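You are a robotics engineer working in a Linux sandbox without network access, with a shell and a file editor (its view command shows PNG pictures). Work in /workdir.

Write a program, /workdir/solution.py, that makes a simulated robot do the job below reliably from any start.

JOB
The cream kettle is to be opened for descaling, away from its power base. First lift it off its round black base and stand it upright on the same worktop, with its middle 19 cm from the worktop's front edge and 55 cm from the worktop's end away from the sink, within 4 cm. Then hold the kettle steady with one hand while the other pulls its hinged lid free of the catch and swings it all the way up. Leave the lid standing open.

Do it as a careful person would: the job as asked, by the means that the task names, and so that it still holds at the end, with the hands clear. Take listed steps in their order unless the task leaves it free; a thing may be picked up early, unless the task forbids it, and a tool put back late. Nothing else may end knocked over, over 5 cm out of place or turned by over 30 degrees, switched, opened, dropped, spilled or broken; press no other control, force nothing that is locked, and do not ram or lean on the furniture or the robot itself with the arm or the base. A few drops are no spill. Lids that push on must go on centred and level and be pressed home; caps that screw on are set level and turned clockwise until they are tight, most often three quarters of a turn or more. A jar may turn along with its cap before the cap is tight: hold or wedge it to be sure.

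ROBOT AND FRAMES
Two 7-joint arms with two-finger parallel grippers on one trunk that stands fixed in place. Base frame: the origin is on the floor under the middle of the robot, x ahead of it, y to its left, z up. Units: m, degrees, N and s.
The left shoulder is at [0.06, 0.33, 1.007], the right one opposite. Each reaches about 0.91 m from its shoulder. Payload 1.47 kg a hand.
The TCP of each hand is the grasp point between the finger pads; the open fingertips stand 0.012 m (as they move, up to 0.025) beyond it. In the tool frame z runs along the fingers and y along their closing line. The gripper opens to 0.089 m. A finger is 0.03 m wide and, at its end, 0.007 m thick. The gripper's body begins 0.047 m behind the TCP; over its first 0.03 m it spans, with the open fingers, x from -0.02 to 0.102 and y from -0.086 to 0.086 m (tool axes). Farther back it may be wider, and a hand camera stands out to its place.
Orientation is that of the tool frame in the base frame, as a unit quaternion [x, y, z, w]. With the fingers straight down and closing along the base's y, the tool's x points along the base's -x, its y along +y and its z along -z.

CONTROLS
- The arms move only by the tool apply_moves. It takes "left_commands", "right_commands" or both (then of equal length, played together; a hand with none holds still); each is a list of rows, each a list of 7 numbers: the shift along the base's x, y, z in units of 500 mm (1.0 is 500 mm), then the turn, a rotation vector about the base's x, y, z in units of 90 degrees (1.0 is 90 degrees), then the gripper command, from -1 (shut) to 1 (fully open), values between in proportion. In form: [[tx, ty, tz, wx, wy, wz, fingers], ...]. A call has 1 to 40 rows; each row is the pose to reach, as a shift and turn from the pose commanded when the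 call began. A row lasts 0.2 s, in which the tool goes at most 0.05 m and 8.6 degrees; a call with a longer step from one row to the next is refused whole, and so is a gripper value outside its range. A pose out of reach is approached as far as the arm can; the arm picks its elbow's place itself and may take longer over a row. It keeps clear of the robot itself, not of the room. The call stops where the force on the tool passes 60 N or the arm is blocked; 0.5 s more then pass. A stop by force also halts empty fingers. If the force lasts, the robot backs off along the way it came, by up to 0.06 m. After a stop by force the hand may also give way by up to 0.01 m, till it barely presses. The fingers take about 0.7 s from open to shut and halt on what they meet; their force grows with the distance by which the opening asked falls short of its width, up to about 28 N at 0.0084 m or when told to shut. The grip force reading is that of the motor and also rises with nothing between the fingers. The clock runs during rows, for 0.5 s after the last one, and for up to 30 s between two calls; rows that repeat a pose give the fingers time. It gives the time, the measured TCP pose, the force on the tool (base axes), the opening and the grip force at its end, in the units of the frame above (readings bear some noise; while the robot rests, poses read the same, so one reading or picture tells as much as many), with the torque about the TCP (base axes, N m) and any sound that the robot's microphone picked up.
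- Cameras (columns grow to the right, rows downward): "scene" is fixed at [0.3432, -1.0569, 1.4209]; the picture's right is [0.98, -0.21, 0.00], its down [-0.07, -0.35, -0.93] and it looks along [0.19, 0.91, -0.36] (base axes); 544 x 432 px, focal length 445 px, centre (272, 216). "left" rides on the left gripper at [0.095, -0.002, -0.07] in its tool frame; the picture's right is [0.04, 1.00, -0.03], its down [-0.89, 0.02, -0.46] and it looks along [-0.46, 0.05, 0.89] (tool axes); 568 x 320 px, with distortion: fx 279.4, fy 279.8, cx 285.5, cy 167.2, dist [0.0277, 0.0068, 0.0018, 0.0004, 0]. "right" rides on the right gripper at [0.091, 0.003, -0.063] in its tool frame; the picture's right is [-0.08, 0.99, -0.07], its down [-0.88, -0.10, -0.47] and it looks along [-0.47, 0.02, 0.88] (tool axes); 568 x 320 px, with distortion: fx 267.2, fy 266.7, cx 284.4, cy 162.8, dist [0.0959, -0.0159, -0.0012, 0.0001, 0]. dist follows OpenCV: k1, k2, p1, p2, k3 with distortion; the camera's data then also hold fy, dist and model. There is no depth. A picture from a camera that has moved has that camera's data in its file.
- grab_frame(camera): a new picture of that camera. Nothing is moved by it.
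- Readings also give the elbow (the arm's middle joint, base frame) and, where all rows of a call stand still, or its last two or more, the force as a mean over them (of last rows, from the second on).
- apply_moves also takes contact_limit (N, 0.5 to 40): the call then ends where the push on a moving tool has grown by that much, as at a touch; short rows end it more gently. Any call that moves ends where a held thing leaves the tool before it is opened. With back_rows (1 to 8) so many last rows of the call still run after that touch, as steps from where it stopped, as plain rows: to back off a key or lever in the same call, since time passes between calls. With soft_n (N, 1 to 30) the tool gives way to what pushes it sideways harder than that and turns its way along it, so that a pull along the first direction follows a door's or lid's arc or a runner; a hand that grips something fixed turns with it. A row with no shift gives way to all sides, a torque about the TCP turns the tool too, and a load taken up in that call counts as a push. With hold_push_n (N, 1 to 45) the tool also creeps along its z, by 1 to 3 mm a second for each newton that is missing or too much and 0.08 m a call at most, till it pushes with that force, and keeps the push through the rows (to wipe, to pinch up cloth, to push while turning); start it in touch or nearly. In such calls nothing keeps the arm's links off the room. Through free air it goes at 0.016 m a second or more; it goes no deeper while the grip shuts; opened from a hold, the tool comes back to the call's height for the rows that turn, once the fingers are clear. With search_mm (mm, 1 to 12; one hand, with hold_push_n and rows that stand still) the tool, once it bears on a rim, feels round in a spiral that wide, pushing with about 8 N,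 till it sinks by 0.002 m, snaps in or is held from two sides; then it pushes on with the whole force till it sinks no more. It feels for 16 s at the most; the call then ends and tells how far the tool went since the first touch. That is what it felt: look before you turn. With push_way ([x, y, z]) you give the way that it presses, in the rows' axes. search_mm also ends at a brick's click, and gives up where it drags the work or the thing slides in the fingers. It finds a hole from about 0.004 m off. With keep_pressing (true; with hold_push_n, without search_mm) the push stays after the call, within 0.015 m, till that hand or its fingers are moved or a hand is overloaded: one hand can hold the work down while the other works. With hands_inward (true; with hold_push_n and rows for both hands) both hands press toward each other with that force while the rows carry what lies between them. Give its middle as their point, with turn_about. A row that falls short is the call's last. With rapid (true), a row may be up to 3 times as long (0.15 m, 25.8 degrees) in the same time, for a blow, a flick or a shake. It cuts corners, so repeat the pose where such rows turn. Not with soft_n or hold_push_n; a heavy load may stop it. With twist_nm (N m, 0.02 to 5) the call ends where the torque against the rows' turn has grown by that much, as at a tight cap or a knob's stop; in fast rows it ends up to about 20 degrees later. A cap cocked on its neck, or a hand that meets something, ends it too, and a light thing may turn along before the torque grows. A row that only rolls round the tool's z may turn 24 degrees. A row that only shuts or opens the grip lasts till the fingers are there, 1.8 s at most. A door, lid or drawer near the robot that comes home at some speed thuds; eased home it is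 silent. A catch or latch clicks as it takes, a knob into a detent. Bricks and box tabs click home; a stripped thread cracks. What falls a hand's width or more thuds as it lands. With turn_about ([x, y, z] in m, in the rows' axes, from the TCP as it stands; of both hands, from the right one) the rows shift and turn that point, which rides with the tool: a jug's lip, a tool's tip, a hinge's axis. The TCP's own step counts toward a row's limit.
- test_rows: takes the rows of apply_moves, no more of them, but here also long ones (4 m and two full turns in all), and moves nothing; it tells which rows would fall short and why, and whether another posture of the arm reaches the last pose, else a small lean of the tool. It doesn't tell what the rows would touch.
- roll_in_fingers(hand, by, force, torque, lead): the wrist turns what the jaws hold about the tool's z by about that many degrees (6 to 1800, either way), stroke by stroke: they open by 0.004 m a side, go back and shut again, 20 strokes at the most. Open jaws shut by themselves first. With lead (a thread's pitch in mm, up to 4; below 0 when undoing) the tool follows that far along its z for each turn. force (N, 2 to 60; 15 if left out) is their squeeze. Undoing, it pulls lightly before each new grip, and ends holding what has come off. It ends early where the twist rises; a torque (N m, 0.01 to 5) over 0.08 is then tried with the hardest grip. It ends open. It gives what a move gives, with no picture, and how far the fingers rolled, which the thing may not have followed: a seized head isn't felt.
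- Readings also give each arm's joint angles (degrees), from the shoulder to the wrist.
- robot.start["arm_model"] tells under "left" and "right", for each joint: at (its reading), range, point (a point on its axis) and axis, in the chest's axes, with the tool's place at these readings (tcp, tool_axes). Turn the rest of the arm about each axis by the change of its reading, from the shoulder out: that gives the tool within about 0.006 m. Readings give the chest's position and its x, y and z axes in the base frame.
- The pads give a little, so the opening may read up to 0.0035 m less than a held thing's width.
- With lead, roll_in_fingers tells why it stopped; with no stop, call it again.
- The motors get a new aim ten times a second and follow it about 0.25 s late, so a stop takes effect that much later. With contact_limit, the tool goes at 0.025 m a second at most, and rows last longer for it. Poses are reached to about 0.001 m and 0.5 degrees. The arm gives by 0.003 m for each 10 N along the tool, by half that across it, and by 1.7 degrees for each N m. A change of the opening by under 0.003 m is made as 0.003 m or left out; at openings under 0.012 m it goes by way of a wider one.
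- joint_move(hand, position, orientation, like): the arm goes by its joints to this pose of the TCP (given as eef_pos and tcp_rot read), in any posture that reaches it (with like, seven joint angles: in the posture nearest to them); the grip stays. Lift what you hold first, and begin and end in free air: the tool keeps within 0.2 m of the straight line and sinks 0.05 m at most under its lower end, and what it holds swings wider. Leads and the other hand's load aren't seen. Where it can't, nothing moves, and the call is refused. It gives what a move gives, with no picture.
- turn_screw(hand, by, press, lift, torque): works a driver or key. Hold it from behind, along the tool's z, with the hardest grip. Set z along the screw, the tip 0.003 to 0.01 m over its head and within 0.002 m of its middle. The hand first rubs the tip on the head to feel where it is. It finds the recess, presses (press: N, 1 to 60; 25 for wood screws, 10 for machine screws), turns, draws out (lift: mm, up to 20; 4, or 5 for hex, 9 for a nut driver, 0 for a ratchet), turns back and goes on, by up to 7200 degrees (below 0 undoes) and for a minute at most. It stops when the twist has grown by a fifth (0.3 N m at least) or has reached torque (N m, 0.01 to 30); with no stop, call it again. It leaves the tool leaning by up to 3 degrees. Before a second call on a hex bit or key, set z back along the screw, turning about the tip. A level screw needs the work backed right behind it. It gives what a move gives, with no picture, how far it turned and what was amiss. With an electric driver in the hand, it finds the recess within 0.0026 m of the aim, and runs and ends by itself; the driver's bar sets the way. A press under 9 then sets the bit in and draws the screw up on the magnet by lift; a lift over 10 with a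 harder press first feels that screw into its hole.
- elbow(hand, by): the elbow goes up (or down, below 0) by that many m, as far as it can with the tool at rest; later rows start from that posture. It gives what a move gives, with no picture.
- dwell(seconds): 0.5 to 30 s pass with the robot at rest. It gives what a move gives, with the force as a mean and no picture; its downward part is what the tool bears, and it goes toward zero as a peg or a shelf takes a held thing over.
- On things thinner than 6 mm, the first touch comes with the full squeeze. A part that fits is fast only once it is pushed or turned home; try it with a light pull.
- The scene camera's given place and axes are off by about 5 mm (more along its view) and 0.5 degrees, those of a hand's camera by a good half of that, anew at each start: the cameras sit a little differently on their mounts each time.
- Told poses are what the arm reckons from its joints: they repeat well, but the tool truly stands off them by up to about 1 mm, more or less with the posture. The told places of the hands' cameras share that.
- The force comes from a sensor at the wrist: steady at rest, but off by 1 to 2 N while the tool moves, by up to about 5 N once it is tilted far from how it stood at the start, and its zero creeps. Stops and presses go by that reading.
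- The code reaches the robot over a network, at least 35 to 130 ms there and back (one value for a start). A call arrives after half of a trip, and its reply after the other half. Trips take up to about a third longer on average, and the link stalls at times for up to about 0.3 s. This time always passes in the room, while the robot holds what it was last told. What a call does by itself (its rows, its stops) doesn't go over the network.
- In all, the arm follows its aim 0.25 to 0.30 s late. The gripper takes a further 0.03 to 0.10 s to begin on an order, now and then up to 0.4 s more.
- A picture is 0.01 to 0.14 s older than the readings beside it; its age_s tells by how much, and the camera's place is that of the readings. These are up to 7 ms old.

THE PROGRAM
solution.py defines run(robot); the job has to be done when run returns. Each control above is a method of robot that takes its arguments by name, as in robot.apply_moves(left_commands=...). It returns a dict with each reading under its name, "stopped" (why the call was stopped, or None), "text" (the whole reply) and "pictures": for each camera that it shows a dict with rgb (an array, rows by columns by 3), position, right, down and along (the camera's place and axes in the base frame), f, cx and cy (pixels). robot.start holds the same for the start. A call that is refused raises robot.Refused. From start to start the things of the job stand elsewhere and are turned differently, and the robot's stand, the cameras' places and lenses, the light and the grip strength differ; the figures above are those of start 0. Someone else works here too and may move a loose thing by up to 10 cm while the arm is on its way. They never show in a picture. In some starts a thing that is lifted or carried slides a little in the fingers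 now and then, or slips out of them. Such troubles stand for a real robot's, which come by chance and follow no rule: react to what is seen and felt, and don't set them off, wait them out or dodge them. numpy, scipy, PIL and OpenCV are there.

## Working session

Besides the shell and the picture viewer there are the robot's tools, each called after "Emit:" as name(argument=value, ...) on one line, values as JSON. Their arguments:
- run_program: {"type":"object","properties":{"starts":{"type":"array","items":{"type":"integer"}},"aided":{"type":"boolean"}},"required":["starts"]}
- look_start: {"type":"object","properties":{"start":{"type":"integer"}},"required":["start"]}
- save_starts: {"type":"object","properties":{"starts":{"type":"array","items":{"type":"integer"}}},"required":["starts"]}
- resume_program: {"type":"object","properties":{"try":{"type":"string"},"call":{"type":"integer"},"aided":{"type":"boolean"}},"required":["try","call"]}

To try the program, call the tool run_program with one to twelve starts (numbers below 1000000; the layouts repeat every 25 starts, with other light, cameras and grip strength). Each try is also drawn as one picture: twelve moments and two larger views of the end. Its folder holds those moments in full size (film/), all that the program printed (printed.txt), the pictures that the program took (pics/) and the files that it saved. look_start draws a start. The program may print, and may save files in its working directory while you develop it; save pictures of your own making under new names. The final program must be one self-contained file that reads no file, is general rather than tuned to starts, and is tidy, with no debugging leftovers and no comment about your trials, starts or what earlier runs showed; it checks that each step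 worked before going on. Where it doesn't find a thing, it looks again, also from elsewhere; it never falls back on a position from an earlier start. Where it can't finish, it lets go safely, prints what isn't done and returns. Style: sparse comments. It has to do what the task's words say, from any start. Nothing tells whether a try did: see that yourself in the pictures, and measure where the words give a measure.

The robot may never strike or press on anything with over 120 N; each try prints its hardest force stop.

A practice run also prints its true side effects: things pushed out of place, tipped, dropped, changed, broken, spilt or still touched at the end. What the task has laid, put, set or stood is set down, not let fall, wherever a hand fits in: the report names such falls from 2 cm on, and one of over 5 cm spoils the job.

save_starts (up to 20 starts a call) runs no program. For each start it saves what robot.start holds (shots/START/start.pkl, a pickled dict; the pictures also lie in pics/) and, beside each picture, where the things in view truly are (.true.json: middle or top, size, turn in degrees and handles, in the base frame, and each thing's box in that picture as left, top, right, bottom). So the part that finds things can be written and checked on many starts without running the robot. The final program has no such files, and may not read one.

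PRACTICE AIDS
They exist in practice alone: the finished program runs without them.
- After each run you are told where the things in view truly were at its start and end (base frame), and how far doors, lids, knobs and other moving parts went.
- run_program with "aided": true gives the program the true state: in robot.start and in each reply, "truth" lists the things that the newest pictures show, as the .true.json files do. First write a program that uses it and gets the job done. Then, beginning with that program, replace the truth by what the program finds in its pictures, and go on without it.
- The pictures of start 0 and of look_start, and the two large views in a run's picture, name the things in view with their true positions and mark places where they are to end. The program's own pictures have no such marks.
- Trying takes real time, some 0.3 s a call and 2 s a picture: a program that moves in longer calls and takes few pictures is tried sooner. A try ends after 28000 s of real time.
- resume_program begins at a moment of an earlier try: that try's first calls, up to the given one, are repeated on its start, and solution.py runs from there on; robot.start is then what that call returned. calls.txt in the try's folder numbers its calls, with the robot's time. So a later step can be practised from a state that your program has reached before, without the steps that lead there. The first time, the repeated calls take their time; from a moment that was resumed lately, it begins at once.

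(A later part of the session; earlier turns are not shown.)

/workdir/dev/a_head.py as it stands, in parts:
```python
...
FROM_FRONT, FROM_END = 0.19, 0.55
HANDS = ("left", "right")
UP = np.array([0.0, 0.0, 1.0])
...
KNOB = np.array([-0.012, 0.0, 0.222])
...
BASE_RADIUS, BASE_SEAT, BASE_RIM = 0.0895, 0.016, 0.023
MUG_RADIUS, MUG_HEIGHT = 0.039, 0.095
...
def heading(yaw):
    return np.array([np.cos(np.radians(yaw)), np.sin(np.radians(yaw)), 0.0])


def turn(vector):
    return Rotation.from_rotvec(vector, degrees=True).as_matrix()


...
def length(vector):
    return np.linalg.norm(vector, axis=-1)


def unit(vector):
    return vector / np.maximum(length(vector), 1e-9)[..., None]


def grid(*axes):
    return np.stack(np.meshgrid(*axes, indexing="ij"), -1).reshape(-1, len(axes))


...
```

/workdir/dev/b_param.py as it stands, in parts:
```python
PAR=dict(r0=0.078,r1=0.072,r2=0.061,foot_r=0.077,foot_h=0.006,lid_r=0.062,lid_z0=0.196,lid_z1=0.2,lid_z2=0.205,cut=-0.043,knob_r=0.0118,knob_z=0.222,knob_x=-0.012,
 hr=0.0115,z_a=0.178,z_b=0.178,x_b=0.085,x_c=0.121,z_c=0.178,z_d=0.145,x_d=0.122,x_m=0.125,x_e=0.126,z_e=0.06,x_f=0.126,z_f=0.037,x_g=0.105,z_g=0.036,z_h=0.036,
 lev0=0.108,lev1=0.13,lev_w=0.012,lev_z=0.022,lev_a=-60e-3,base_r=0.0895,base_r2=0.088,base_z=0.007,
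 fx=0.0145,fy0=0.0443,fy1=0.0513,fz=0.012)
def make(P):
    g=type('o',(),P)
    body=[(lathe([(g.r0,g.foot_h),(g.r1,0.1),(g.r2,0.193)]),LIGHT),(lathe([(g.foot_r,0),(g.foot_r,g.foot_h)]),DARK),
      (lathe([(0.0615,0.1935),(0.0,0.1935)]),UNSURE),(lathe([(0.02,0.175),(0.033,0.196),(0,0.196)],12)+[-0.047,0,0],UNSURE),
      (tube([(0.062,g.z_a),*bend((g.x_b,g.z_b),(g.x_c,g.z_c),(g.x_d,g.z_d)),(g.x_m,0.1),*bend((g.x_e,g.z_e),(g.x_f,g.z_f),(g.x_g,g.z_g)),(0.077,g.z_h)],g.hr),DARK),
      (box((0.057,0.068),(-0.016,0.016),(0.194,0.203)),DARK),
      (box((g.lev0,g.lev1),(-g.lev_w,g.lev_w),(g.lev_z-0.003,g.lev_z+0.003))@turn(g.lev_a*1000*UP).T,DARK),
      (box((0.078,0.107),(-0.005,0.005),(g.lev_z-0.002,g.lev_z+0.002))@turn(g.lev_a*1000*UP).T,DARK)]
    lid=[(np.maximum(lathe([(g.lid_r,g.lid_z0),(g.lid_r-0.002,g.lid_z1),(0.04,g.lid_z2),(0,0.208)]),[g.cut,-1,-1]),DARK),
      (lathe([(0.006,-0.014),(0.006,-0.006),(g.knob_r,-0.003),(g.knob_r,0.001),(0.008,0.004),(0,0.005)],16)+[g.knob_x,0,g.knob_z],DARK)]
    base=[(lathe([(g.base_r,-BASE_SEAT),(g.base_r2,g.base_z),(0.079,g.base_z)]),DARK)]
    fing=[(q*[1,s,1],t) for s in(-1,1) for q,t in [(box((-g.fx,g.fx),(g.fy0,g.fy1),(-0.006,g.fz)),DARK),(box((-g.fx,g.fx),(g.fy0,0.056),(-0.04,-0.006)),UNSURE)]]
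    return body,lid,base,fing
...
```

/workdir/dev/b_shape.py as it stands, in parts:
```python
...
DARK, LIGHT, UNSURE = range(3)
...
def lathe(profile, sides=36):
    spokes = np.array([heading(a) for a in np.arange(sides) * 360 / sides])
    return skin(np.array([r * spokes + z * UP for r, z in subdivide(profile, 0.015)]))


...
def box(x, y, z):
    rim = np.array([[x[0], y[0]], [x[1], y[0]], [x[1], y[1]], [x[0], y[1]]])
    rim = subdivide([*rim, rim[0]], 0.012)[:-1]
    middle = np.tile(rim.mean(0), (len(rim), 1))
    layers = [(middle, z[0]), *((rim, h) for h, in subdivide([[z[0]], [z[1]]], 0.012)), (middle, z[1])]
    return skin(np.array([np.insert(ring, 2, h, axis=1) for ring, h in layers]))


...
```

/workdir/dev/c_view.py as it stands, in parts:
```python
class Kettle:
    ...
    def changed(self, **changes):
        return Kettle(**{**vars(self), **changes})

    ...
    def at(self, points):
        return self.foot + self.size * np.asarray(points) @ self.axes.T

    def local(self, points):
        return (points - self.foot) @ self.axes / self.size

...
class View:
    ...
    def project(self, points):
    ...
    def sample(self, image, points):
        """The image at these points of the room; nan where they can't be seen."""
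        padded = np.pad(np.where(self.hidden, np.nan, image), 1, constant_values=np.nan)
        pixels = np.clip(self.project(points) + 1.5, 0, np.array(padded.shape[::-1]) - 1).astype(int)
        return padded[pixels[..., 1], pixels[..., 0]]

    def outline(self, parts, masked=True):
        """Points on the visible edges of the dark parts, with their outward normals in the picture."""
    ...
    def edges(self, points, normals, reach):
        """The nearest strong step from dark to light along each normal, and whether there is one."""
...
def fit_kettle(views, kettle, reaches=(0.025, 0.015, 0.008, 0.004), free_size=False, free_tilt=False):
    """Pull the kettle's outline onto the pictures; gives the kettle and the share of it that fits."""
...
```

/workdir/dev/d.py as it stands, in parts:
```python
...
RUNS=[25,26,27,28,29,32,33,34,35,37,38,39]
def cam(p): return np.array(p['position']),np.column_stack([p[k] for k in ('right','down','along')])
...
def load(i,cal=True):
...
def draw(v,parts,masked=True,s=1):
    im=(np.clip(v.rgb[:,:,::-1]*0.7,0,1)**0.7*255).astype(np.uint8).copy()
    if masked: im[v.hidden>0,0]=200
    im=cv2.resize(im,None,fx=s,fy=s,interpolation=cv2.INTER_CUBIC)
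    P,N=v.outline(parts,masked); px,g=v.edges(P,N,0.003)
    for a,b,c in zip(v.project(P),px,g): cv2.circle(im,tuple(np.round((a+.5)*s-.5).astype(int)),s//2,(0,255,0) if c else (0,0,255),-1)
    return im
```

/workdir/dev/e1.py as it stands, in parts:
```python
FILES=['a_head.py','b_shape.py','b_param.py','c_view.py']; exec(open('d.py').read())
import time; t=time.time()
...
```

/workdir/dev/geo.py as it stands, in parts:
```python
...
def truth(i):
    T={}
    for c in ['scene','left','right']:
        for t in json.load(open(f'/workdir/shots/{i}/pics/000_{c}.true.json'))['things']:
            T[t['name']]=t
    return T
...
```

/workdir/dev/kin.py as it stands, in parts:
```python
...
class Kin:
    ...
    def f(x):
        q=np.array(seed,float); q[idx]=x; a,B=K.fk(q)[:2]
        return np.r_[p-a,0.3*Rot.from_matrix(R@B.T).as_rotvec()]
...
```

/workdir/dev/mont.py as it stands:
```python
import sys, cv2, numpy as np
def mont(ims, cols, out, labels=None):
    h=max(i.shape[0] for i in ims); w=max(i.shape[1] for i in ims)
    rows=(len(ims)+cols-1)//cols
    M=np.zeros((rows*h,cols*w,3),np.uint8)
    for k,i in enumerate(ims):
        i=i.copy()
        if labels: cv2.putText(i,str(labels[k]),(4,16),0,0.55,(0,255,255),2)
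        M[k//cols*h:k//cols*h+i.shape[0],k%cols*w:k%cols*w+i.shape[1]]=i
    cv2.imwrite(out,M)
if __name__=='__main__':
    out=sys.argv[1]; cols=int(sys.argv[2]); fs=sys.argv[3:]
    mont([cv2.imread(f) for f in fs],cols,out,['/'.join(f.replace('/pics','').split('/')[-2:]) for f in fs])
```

View /workdir/dev/a.png

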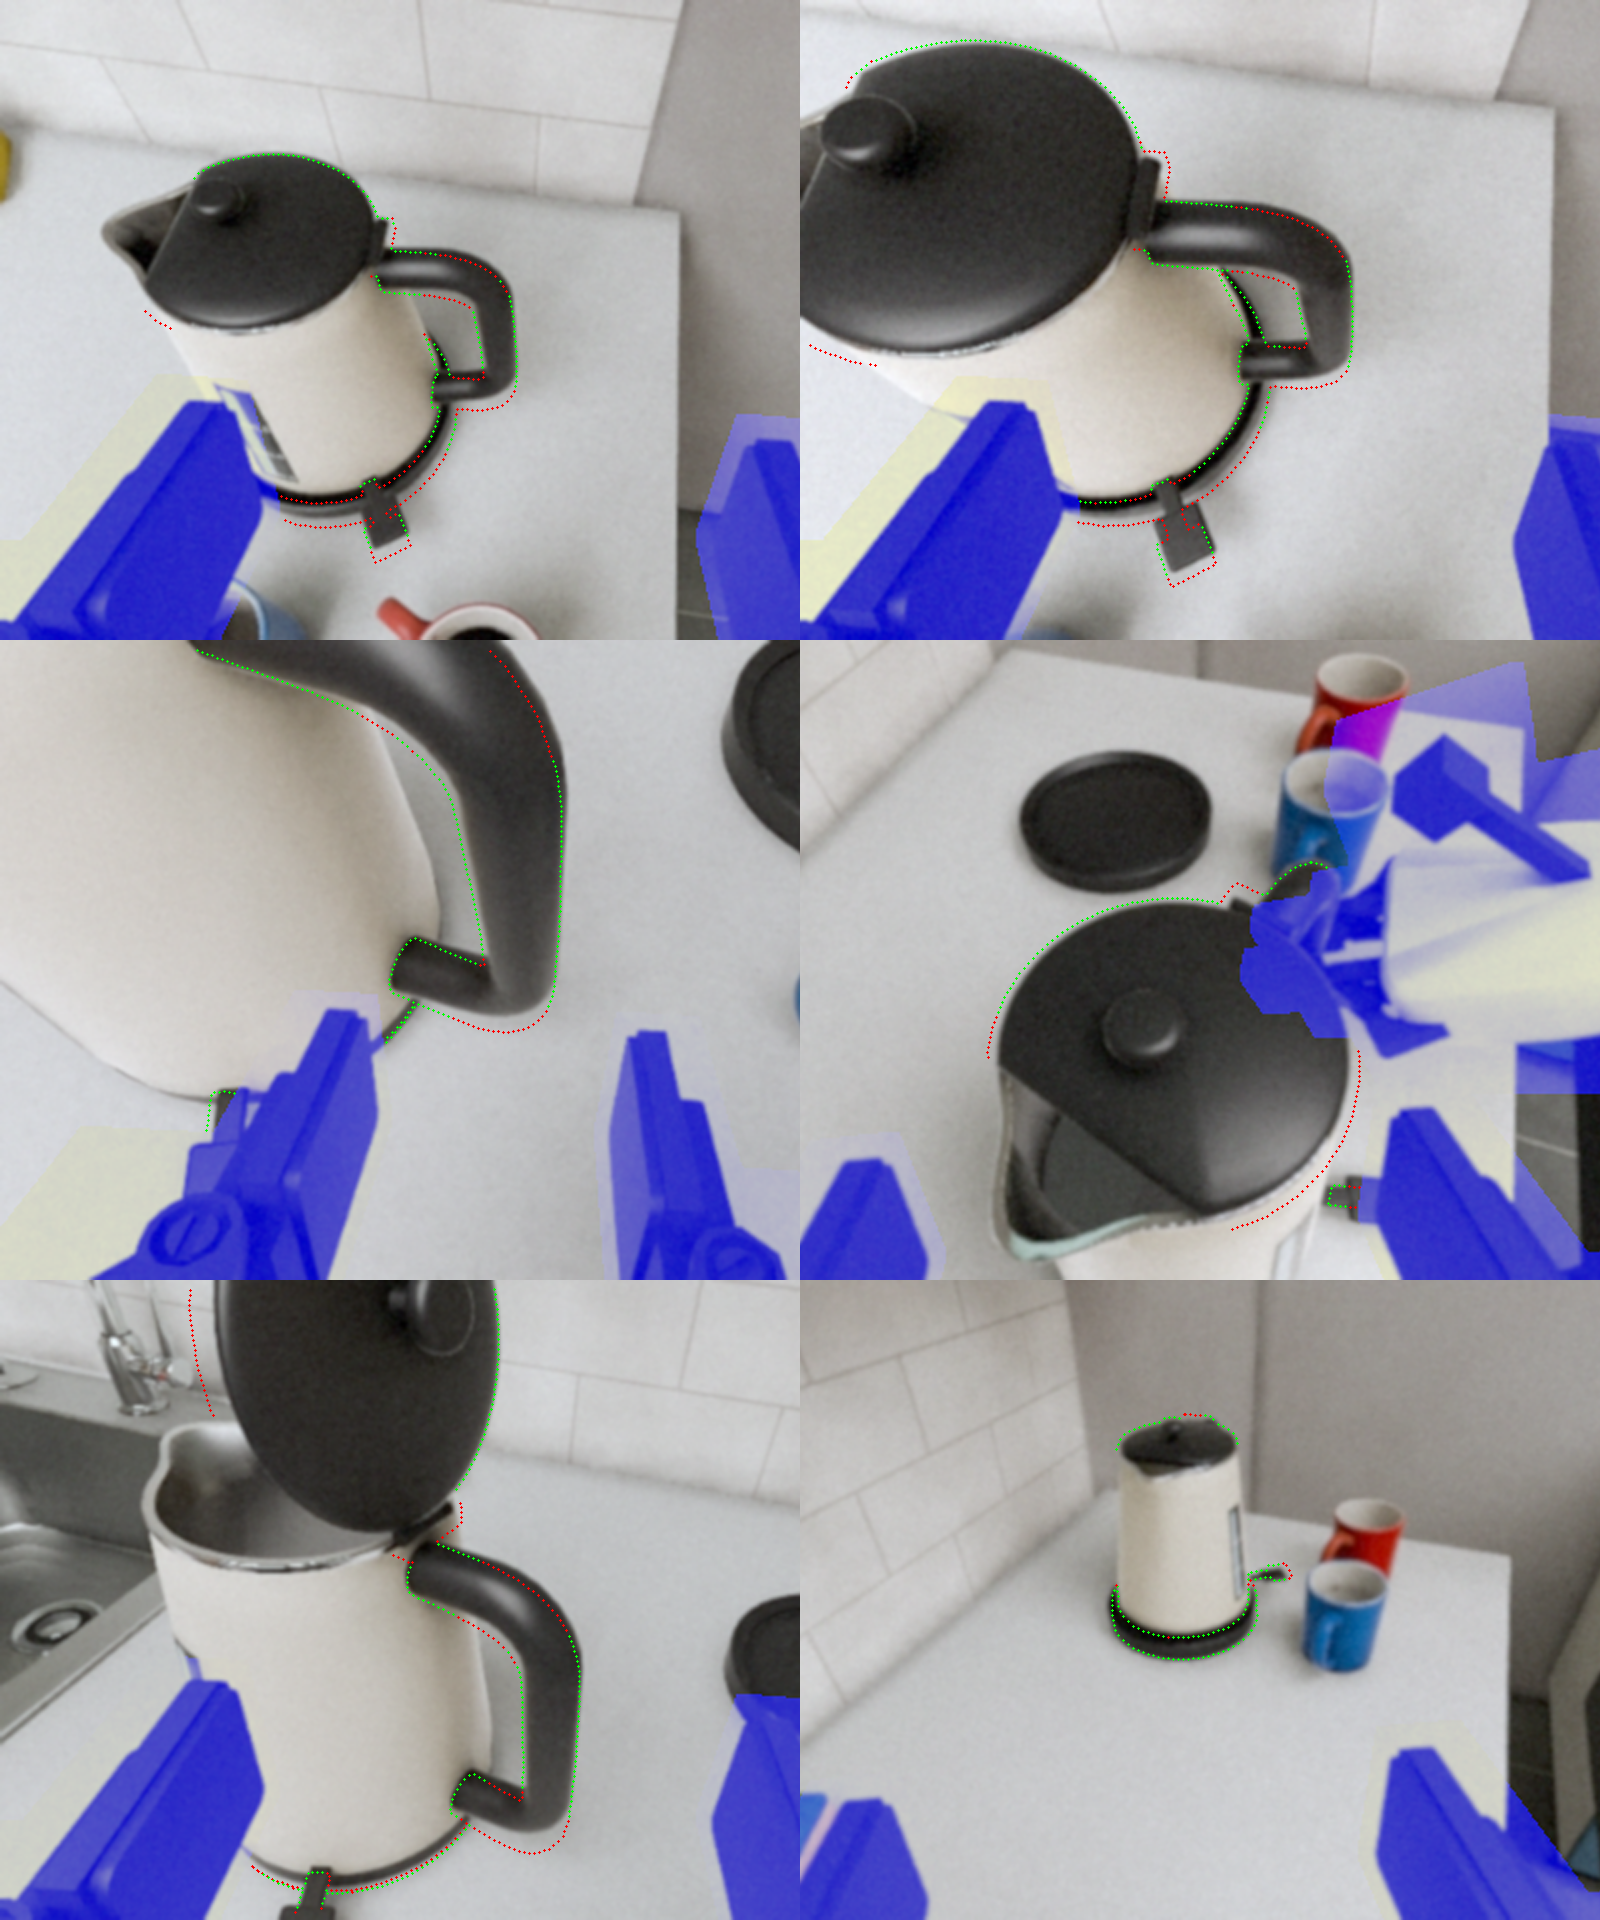

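```bash
cd /workdir/dev && python3 - <<'E'
s=open('b_param.py').read()
s=s.replace("(lathe([(0.0615,0.1935),(0.0,0.1935)]),UNSURE)","(lathe([(0.052,0.194),(0.0,0.185)]),UNSURE)").replace("lid_r=0.062,lid_z0=0.196,lid_z1=0.2,","lid_r=0.0605,lid_z0=0.198,lid_z1=0.201,hx=0.064,hy=0.014,hz=0.202,")
s=s.replace("box((0.057,0.068),(-0.016,0.016),(0.194,0.203))","box((0.057,g.hx),(-g.hy,g.hy),(0.196,g.hz))").replace("(g.r2,0.193)","(g.r2,0.196)").replace("r2=0.061","r2=0.06")
s=s.replace("lev0=0.108,lev1=0.13","lev0=0.098,lev1=0.123").replace("(0.078,0.107)","(0.078,0.098)").replace("z_f=0.037,x_g=0.105,z_g=0.036,z_h=0.036","z_f=0.044,x_g=0.105,z_g=0.041,z_h=0.036").replace("z_e=0.06,","z_e=0.068,")
open('b_param.py','w').write(s)
E
cat > cal.py <<'E'
FILES=['a_head.py','b_shape.py','b_param.py','c_view.py']; exec(open('d.py').read())
import scipy.sparse as sp
D={i:load(i) for i in RUNS}; names=list(PAR); P0=dict(PAR); n=len(names)
USE=[0,1,3,4,6,12,13,15,16,17,21,22,-3,-2]; FING=[0,1,3,16,21,-3,-2]
X={(i,h):np.r_[D[i][2][h],0,0,0] for i in RUNS for h in HANDS}; keys=list(X); N=n+6*len(keys)
def setp(P):
    global BODY,LID,BASE,OPEN_FINGERS
    BODY,LID,BASE,OPEN_FINGERS=P
for it,reach in enumerate([0.005,0.004,0.003,0.002,0.002,0.002]):
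    M0=make(PAR); cnt=lambda M:[len(f) for m in M for f,_ in m]; Ms=[]
    for a in names:
        for eps in (1e-6,-1e-6):
            M=make({**PAR,a:PAR[a]+eps})
            if cnt(M)==cnt(M0): break
        else: M=M0
        Ms.append((M,eps))
    H=np.zeros((N,N)); g=np.zeros(N); rs=[]
    for i in RUNS:
        V,K,E,raw=D[i]
        for j,fing in [(j,0) for j in USE]+[(j,1) for j in FING]:
            v=V[j]; x=X[i,v.camera]; c,C=cam(raw[j][1]); v.position=c+C@x[:3]; v.axes=C@turn(x[3:])
            hpos,hR,_=raw[j][2][v.camera]
            parts=(lambda:[(hpos+f@hR.T,t) for f,t in OPEN_FINGERS]) if fing else K[j].parts
            setp(M0); pts,nr=v.outline(parts(),not fing)
            if not len(pts): continue
            px,good=v.edges(pts,nr,reach); face=v.face[good]; pts,nr,px=pts[good],nr[good],px[good]
            r=((v.project(pts)-px)*nr).sum(1); G=np.stack([((v.project(pts+1e-5*d)-px)*nr).sum(1)-r for d in np.eye(3)],1)/1e-5
            cen=lambda:np.vstack([f for f,_ in parts()])[face].mean(1)
            c0=cen(); J=np.zeros((len(r),n+6))
            for k,(M,eps) in enumerate(Ms): setp(M); J[:,k]=((cen()-c0)*G).sum(1)/eps
            J[:,n:n+3]=-G@C; J[:,n+3:]=-np.radians(np.cross(pts-v.position,G))@C
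            w=1/(1+(r/1.0)**2)/25; idx=np.r_[np.arange(n),n+6*keys.index((i,v.camera))+np.arange(6)]
            H[np.ix_(idx,idx)]+=J.T@(J*w[:,None]); g[idx]+=J.T@(w*r); rs.append(r)
    pr=np.r_[np.full(n,1/0.001**2),np.tile([1/0.003**2]*3+[1/0.25**2]*3,len(keys))]
    cur=np.r_[[0*(PAR[a]-P0[a]) for a in names],np.concatenate([X[k] for k in keys])]
    d=-np.linalg.solve(H+np.diag(pr),g+pr*cur)
    for k,a in enumerate(names): PAR[a]+=d[k]
    for k,a in enumerate(keys): X[a]=X[a]+d[n+6*k:n+6*k+6]
    rs=np.concatenate(rs); print(it,len(rs),np.median(abs(rs)))
print({a:round(float(v),4) for a,v in PAR.items()}); A=np.array(list(X.values()))*[1000,1000,1000,10,10,10]; print(A.mean(0),A.std(0),abs(A).max(0))
pickle.dump((PAR,X),open('cal.pkl','wb'))
E
time python3 cal.py
```

```text
0 46354 1.0864991863699274
1 47409 0.7023389067301326
2 47460 0.5000000000000178
3 46821 0.5000000000000009
4 46828 0.5
5 46761 0.5
{'r0': 0.0785, 'r1': 0.0726, 'r2': 0.056, 'foot_r': 0.0777, 'foot_h': 0.0168, 'lid_r': 0.0594, 'lid_z0': 0.1964, 'lid_z1': 0.2015, 'hx': 0.0638, 'hy': 0.0144, 'hz': 0.2016, 'lid_z2': 0.2058, 'cut': -0.0422, 'knob_r': 0.0117, 'knob_z': 0.2227, 'knob_x': -0.0119, 'hr': 0.0115, 'z_a': 0.1772, 'z_b': 0.1797, 'x_b': 0.0815, 'x_c': 0.123, 'z_c': 0.1847, 'z_d': 0.146, 'x_d': 0.1226, 'x_m': 0.1251, 'x_e': 0.1257, 'z_e': 0.0704, 'x_f': 0.1216, 'z_f': 0.0483, 'x_g': 0.1035, 'z_g': 0.0436, 'z_h': 0.0362, 'lev0': 0.0976, 'lev1': 0.1254, 'lev_w': 0.012, 'lev_z': 0.0218, 'lev_a': -0.0601, 'base_r': 0.0887, 'base_r2': 0.0893, 'base_z': 0.0097, 'fx': 0.0147, 'fy0': 0.0446, 'fy1': 0.0523, 'fz': 0.0104}
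[ 0.6 -0.6 -1.1 -0.7  1.2  0.3] [1.8 2.1 3.6 1.8 2.2 1.4] [3.8 4.5 8.7 3.9 4.4 3.9]
real	0m41.884s
user	0m44.538s
sys	0m2.009s
```

```bash
cd /workdir/dev && cat > e1.py <<'E'
FILES=['a_head.py','b_shape.py','b_param.py','c_view.py']; exec(open('d.py').read())
PAR,X=pickle.load(open('cal.pkl','rb')); BODY,LID,BASE,OPEN_FINGERS=make(PAR)
res={}
for i in RUNS:
    V,K,E,raw=load(i)
    for h in HANDS: res.setdefault('mount',[]).append((E[h]-X[i,h][:3])*1000)
    for name,js,pt in [('survey',[0,1],[0,0,0]),('look',[0,3,4],[.1235,0,.134]),('look1',[4],[.1235,0,.134]),('pre',[4,5,6],[.1235,0,.134]),('pre1',[6],[.1235,0,.134]),('down',[12,13],[.1245,0,.105]),('knob',[12,15,16,17],KNOB),('knobL',[16,17],KNOB),('end',[21,22],[0,0,0])]:
        T=K[js[-1]]; k,q=fit_kettle([V[j] for j in js],T.changed(foot=T.foot+[.005,-.005,.004]),free_size=name in('survey','look'))
        res.setdefault(name,[]).append([*((T.local(k.at(pt))-pt)*1000),k.yaw-T.yaw,(k.size-1)*100,q*100])
for n,a in res.items(): a=np.array(a); print(n,'mean',a.mean(0),'sd',a.std(0),'max',abs(a).max(0)[:5],a[:,-1].min().round())
V,K,E,raw=load(28)
mont([draw(V[j],K[j].parts(),s=2)[:,a:a+700] for j,a in ((4,0),(17,200),(22,0),(21,200))],2,'a.png')
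E
python3 e1.py
```

```text
mount mean [ 0.2  0.2 -0.1] sd [0.5 0.3 0.3] max [0.9 0.8 0.8] -1.0
survey mean [-0.3 -0.1  1.5 -0.1 -0.4 95.2] sd [1.4 1.8 2.9 0.3 0.7 2.2] max [2.7 3.7 7.4 0.6 1.8] 92.0
look mean [-0.6 -0.3  1.  -0.  -0.4 95. ] sd [1.  1.1 1.5 0.2 0.5 1.9] max [1.7 2.3 3.4 0.5 1.3] 93.0
look1 mean [-0.5 -0.   0.1 -0.   0.  95.1] sd [0.8 0.6 0.5 0.2 0.  2. ] max [1.7 1.2 1.  0.5 0. ] 92.0
pre mean [-0.4 -0.2  0.2 -0.   0.  92.2] sd [0.7 0.6 0.4 0.3 0.  2.5] max [1.3 1.  0.9 0.6 0. ] 87.0
pre1 mean [-0.4 -0.   0.   0.1  0.  91.3] sd [0.7 0.5 0.4 0.3 0.  3.2] max [1.6 0.8 1.  0.5 0. ] 83.0
down mean [-0.3  0.4  0.2  0.2  0.  86.1] sd [0.7 1.  0.9 0.3 0.  3.4] max [1.4 2.4 1.5 0.6 0. ] 79.0
knob mean [-0.3  0.4  0.  -0.1  0.  83.8] sd [0.8 1.  0.8 0.5 0.  2.6] max [1.9 1.7 1.4 0.9 0. ] 79.0
knobL mean [-0.1  0.7  0.1 -0.2  0.  79. ] sd [0.5 0.9 1.  0.3 0.  1.3] max [0.8 2.2 2.2 1.  0. ] 76.0
end mean [-0.6 -0.3 -0.3  0.5  0.  81.6] sd [0.8 1.  0.8 0.2 0.  3.7] max [1.6 1.9 1.8 0.8 0. ] 77.0
```

View /workdir/dev/a.png

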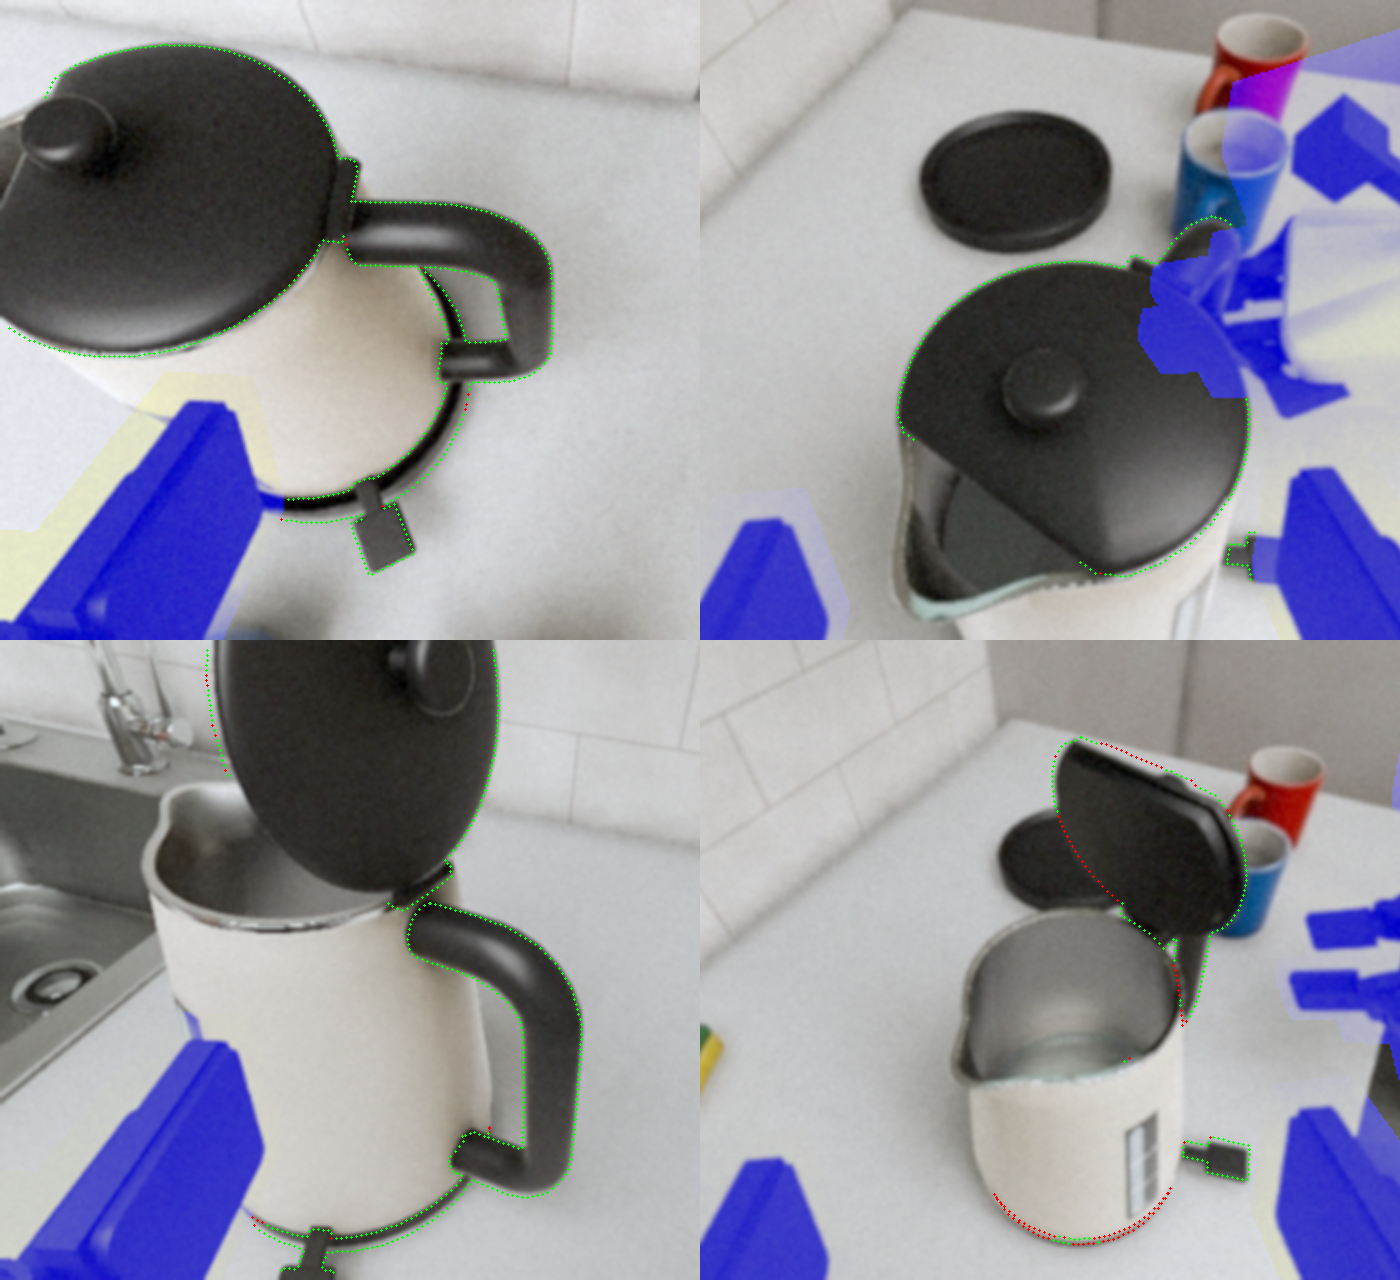

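```bash
cd /workdir/dev && python3 - <<'E'
import pickle,re
PAR,X=pickle.load(open('cal.pkl','rb')); PAR={a:round(float(v),4) for a,v in PAR.items()}
PAR.update(foot_r=0.075,foot_h=0.01,rb=0.076,zb=0.022,base_z=0.007)
s=open('b_param.py').read(); s='PAR='+repr(PAR)+'\n'+s[s.index('def make'):]
s=s.replace("[(g.r0,g.foot_h),(g.r1,0.1)","[(g.rb,g.foot_h),(g.r0,g.zb),(g.r1,0.1)")
open('b_param.py','w').write(s)
E
python3 cal.py | tail -2
cat > d_find.py <<'E'
def seen_mean(values, unseen=0.0):
    return np.nan_to_num(values, nan=unseen).mean(-1)


def search_kettle(views, top=None):
    """Search the space before the robot for a black lid and handle on a light body."""
    heights = np.arange(0.85, 1.0, 0.012) if top is None else top + np.array([0.0, BASE_SEAT])
    feet = grid(np.arange(0.3, 1.0, 0.012), np.arange(-0.6, 0.4, 0.012), heights)
    ring = np.array([heading(a) for a in range(0, 360, 45)])
    lid = 0.045 * ring + 0.2 * UP
    light = np.vstack([0.08 * ring + 0.2 * UP, grid([0], [0], [0.0, 0.03, 0.06, 0.09])])
    handle = np.array([[0.09, 0, 0.178], [0.115, 0, 0.168], [0.123, 0, 0.14], [0.125, 0, 0.09], [0.056, -0.096, 0.022]])
    darkness = [np.clip((0.55 - v.value) / 0.25, 0, 1) for v in views]

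    def dark(points):
        return sum(seen_mean(v.sample(d, points), 0.3) for v, d in zip(views, darkness))

    score = dark(feet[:, None] + lid) - dark(feet[:, None] + light)
    turns = np.array([turn(a * UP) for a in range(0, 360, 4)])
    best, best_share = None, 0.0
    for _ in range(5):
        foot = feet[score.argmax()]
        score[length(feet - foot) < 0.03] = -np.inf
        axes = turns[dark(foot + handle @ turns.transpose(0, 2, 1)).argmax()]
        kettle, share = fit_kettle(views, Kettle(foot, axes, on_base=top is None), free_tilt=top is not None)
        if share > best_share:
            best, best_share = kettle, share
        if share > 0.75:
            break
    return best, best_share


def find_goal(views, near, top):
    """The asked place and the way into the worktop, from its front edge and its end."""
    origin = np.append(near[:2], top)
    yaws, distances = np.arange(-20, 20.1, 0.5), np.arange(0.1, 0.6, 0.003)
    inward = np.array([heading(a) for a in yaws])[:, None, None]
    sinkward = np.cross(UP, inward)

    def support(normal, along, spots):
        points = origin - distances[:, None, None] * normal + spots[:, None] * along
        total, weights = 0.0, 0.5
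        for view in views:
            shade = np.log(view.rgb.mean(2) + 0.05)
            inner, outer = (view.sample(shade, points + side * 0.006 * normal) for side in (1, -1))
            step = np.tanh(np.abs(inner - outer) / 0.12) * (inner > np.log(0.6))
            # A camera over the worktop sees the edge against the room, not against the cabinet.
            weight = np.where(((view.position - points[:, :, :1]) * normal).sum(-1)[..., 0] > 0, 1.0, 0.4)
            total = total + weight * seen_mean(step)
            weights = weights + weight * np.isfinite(step).mean(-1)
        return cv2.GaussianBlur(total / weights, None, 1.0)

    front = support(inward, sinkward, np.linspace(-0.15, 0.4, 36))
    end = support(sinkward, inward, np.linspace(-0.3, 0.15, 30))
    i = (front.max(1) + end.max(1)).argmax()
    goal = (origin + (FROM_FRONT - distances[front[i].argmax()]) * inward[i, 0, 0]
            + (FROM_END - distances[end[i].argmax()]) * sinkward[i, 0, 0])
    global DBG; DBG = [(a[i].max(), a[:, abs(distances - distances[a[i].argmax()]) > 0.025].max()) for a in (front, end)]  # DEV
    return goal, yaws[i], min(front[i].max(), end[i].max())


def find_mugs(views, weights, top):
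    """Circles (x, y, radius) that cover the red and the blue mug with their handles."""
    spots = grid(np.arange(0.25, 0.9, 0.005), np.arange(-0.55, 0.35, 0.005), [top])
    spokes = np.array([heading(a) for a in range(0, 360, 10)])
    wall = np.array([MUG_RADIUS * heading(a) + z * UP for a in (-65, -30, 0, 30, 65) for z in (0.015, 0.05, 0.085)])
    beside = np.array([[0, 0.047, 0.05], [0, -0.047, 0.05], [0.047, 0, 0], [0.025, 0, MUG_HEIGHT]])
    loop = np.stack([r * spokes + z * UP for r, z in ((0.058, 0.08), (0.071, 0.056), (0.058, 0.032))], 1)
    circles = []
    for own, other in ((0, 2), (2, 0)):
        masks, score = [], 0.0
        for view, weight in zip(views, weights):
            strong = {c: (view.rgb[..., c] > 1.7 * view.rgb[..., 2 - c] + 0.05)
                      & (view.rgb[..., c] > (1.7, 0, 1.25)[c] * view.rgb[..., 1]) for c in (own, other)}
            masks.append(np.where(strong[other], np.nan, strong[own]))
            toward = unit((view.position - spots) * [1, 1, 0])
            frames = np.stack([toward, np.cross(UP, toward), np.broadcast_to(UP, toward.shape)], 1)
            inside, outside = (seen_mean(view.sample(masks[-1], spots[:, None] + p @ frames), 0.3) for p in (wall, beside))
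            score = score + weight * (inside - outside) / sum(weights)
        DBG2.append(score.max())  # DEV
        if score.max() < 0.2:
            continue
        middle = spots[score > 0.97 * score.max()]
        middle = middle[length(middle - spots[score.argmax()]) < 0.02].mean(0)
        circles.append([*middle[:2], MUG_RADIUS])
        body = middle + np.vstack([(MUG_RADIUS + 0.004) * spokes + z * UP for z in (0, MUG_HEIGHT)])
        votes = 0.0
        for view, weight, mask in zip(views, weights, masks):
            cv2.fillConvexPoly(mask, cv2.convexHull(view.project(body).astype(np.int32)), np.nan)
            votes = votes + weight * seen_mean(view.sample(mask, middle + loop), 0.3)
        circles += [[*(middle + 0.066 * spoke)[:2], 0.011] for spoke in spokes[votes > 0.95 * votes.max()][::2]]
    return np.array(circles).reshape(-1, 3)


E
cat > e2.py <<'E'
FILES=['a_head.py','b_shape.py','b_param.py','c_view.py','d_find.py']; exec(open('d.py').read())
PAR,X=pickle.load(open('cal.pkl','rb')); BODY,LID,BASE,OPEN_FINGERS=make(PAR)
import geo,time
for i in RUNS:
    V,K,E,raw=load(i); t=time.time(); T=K[0]; DBG2=[]
    k,q=search_kettle([V[0],V[1],V[-1]]); top=k.foot[2]-BASE_SEAT
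    k2,q2=search_kettle([V[12],V[13],V[14]],top); t1=time.time()
    g,yw,s=find_goal([V[j] for j in (0,1,-3,-2,-1)],k.foot,top); t2=time.time()
    w=geo.truth(i)['right worktop']; u=heading(w['yaw']); v=heading(w['yaw']+90); G=np.array(w['top'])-0.118*v-0.174*u
    M={tuple(t['centre']):t for c in('left','right','scene') for t in json.load(open(f'/workdir/shots/{i}/pics/000_{c}.true.json'))['things'] if t['name']=='mug'}
    C=find_mugs([V[j] for j in (7,-3,-2,-1)],[3,1,1,1],top); t3=time.time()
    me=[length(C[C[:,2]==r,:2]-(t['centre']+d*heading(t['yaw']))[:2]).min()*1000 for t in M.values() for d,r in((0,0.039),(0.066,0.011))]
    print(i,((k.foot-T.foot)*1000).round(),round(q,2),((k2.foot-K[12].foot)*1000).round(),round(k2.tilt,1),round(q2,2),'goal',((g-G)@np.c_[v,-u]*1000).round(),yw-90-w['yaw'],(np.array(DBG).ravel()*100).round(),'mug',np.round(me),len(C),(np.array(DBG2)*100).round())
print(t1-t,t2-t1,t3-t2)
E
python3 e2.py
```

```text
{'r0': 0.0789, 'r1': 0.0707, 'r2': 0.0543, 'foot_r': 0.0778, 'foot_h': 0.0148, 'lid_r': 0.0594, 'lid_z0': 0.1966, 'lid_z1': 0.2016, 'hx': 0.0637, 'hy': 0.0144, 'hz': 0.2017, 'lid_z2': 0.2059, 'cut': -0.042, 'knob_r': 0.0118, 'knob_z': 0.2229, 'knob_x': -0.012, 'hr': 0.0115, 'z_a': 0.1771, 'z_b': 0.1789, 'x_b': 0.0743, 'x_c': 0.1236, 'z_c': 0.1877, 'z_d': 0.1458, 'x_d': 0.1226, 'x_m': 0.125, 'x_e': 0.1257, 'z_e': 0.0697, 'x_f': 0.1214, 'z_f': 0.0495, 'x_g': 0.1033, 'z_g': 0.0434, 'z_h': 0.0362, 'lev0': 0.0976, 'lev1': 0.1254, 'lev_w': 0.012, 'lev_z': 0.022, 'lev_a': -0.0601, 'base_r': 0.0886, 'base_r2': 0.089, 'base_z': 0.0101, 'fx': 0.0147, 'fy0': 0.0446, 'fy1': 0.0523, 'fz': 0.0104, 'rb': 0.0731, 'zb': 0.0211}
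[ 0.6 -0.5 -1.2 -0.6  1.2  0.2] [1.8 2.1 3.6 1.8 2.2 1.4] [3.8 4.5 8.9 3.9 4.3 3.9]
25 [-1.  1.  1.] 0.94 [2. 1. 2.] 0.7 0.8 goal [-3. -4.] 0.0 [70. 31. 56. 31.] mug [] 4 [58. 77.]
26 [1. 2. 1.] 0.84 [ 3.  0. -0.] 0.5 0.83 goal [-5. -4.] 1.0 [51. 43. 56. 37.] mug [18. 20. 18. 18.] 4 [82. 70.]
27 [ 1. -1. -1.] 0.83 [-0. -1. -0.] 0.1 0.78 goal [-7. -6.] 0.5 [70. 36. 51. 28.] mug [26. 29.] 5 [45. 70.]
28 [ 3.  1. -1.] 0.94 [ 1. -1. -1.] 0.2 0.88 goal [-3.  1.] -0.5 [65. 41. 68. 29.] mug [] 4 [70. 71.]
29 [1. 0. 2.] 0.76 [2. 0. 0.] 0.5 0.86 goal [ 1. -2.] 0.0 [61. 32. 66. 28.] mug [15. 16. 31. 31.] 4 [72. 75.]
32 [-1.  2. -0.] 0.91 [ 2. -0. -1.] 0.2 0.93 goal [-3. -4.] 0.0 [57. 31. 61. 36.] mug [19. 19. 23. 23.] 4 [65. 73.]
33 [0. 3. 0.] 0.76 [0. 2. 2.] 0.4 0.73 goal [-5. -3.] 0.5 [58. 38. 45. 31.] mug [11. 11.] 4 [74. 68.]
34 [ 1. -2. -2.] 0.87 [-1.  1. -1.] 0.2 0.68 goal [-3. -3.] 0.0 [64. 35. 58. 27.] mug [ 9.  9. 21. 19.] 4 [57. 48.]
35 [-2. -2.  1.] 0.88 [-1. -1.  0.] 0.2 0.84 goal [-10.  -2.] 0.5 [61. 35. 49. 36.] mug [19. 21. 17. 18.] 4 [70. 72.]
37 [-2.  2.  3.] 0.68 [0. 3. 3.] 0.8 0.71 goal [ 4. -4.] 0.0 [54. 27. 51. 38.] mug [19. 18.] 4 [88. 64.]
38 [-1.  0.  1.] 0.69 [-0.  1.  2.] 0.4 0.73 goal [-9. -1.] 0.0 [68. 32. 53. 33.] mug [11. 11.] 4 [64. 72.]
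39 [-0.  1.  2.] 0.93 [-0.  1.  1.] 0.2 0.79 goal [-5. -1.] 0.0 [69. 31. 55. 32.] mug [16. 17. 19. 19.] 4 [70. 73.]
0.7274608612060547 0.7023184299468994 0.32163572311401367
```

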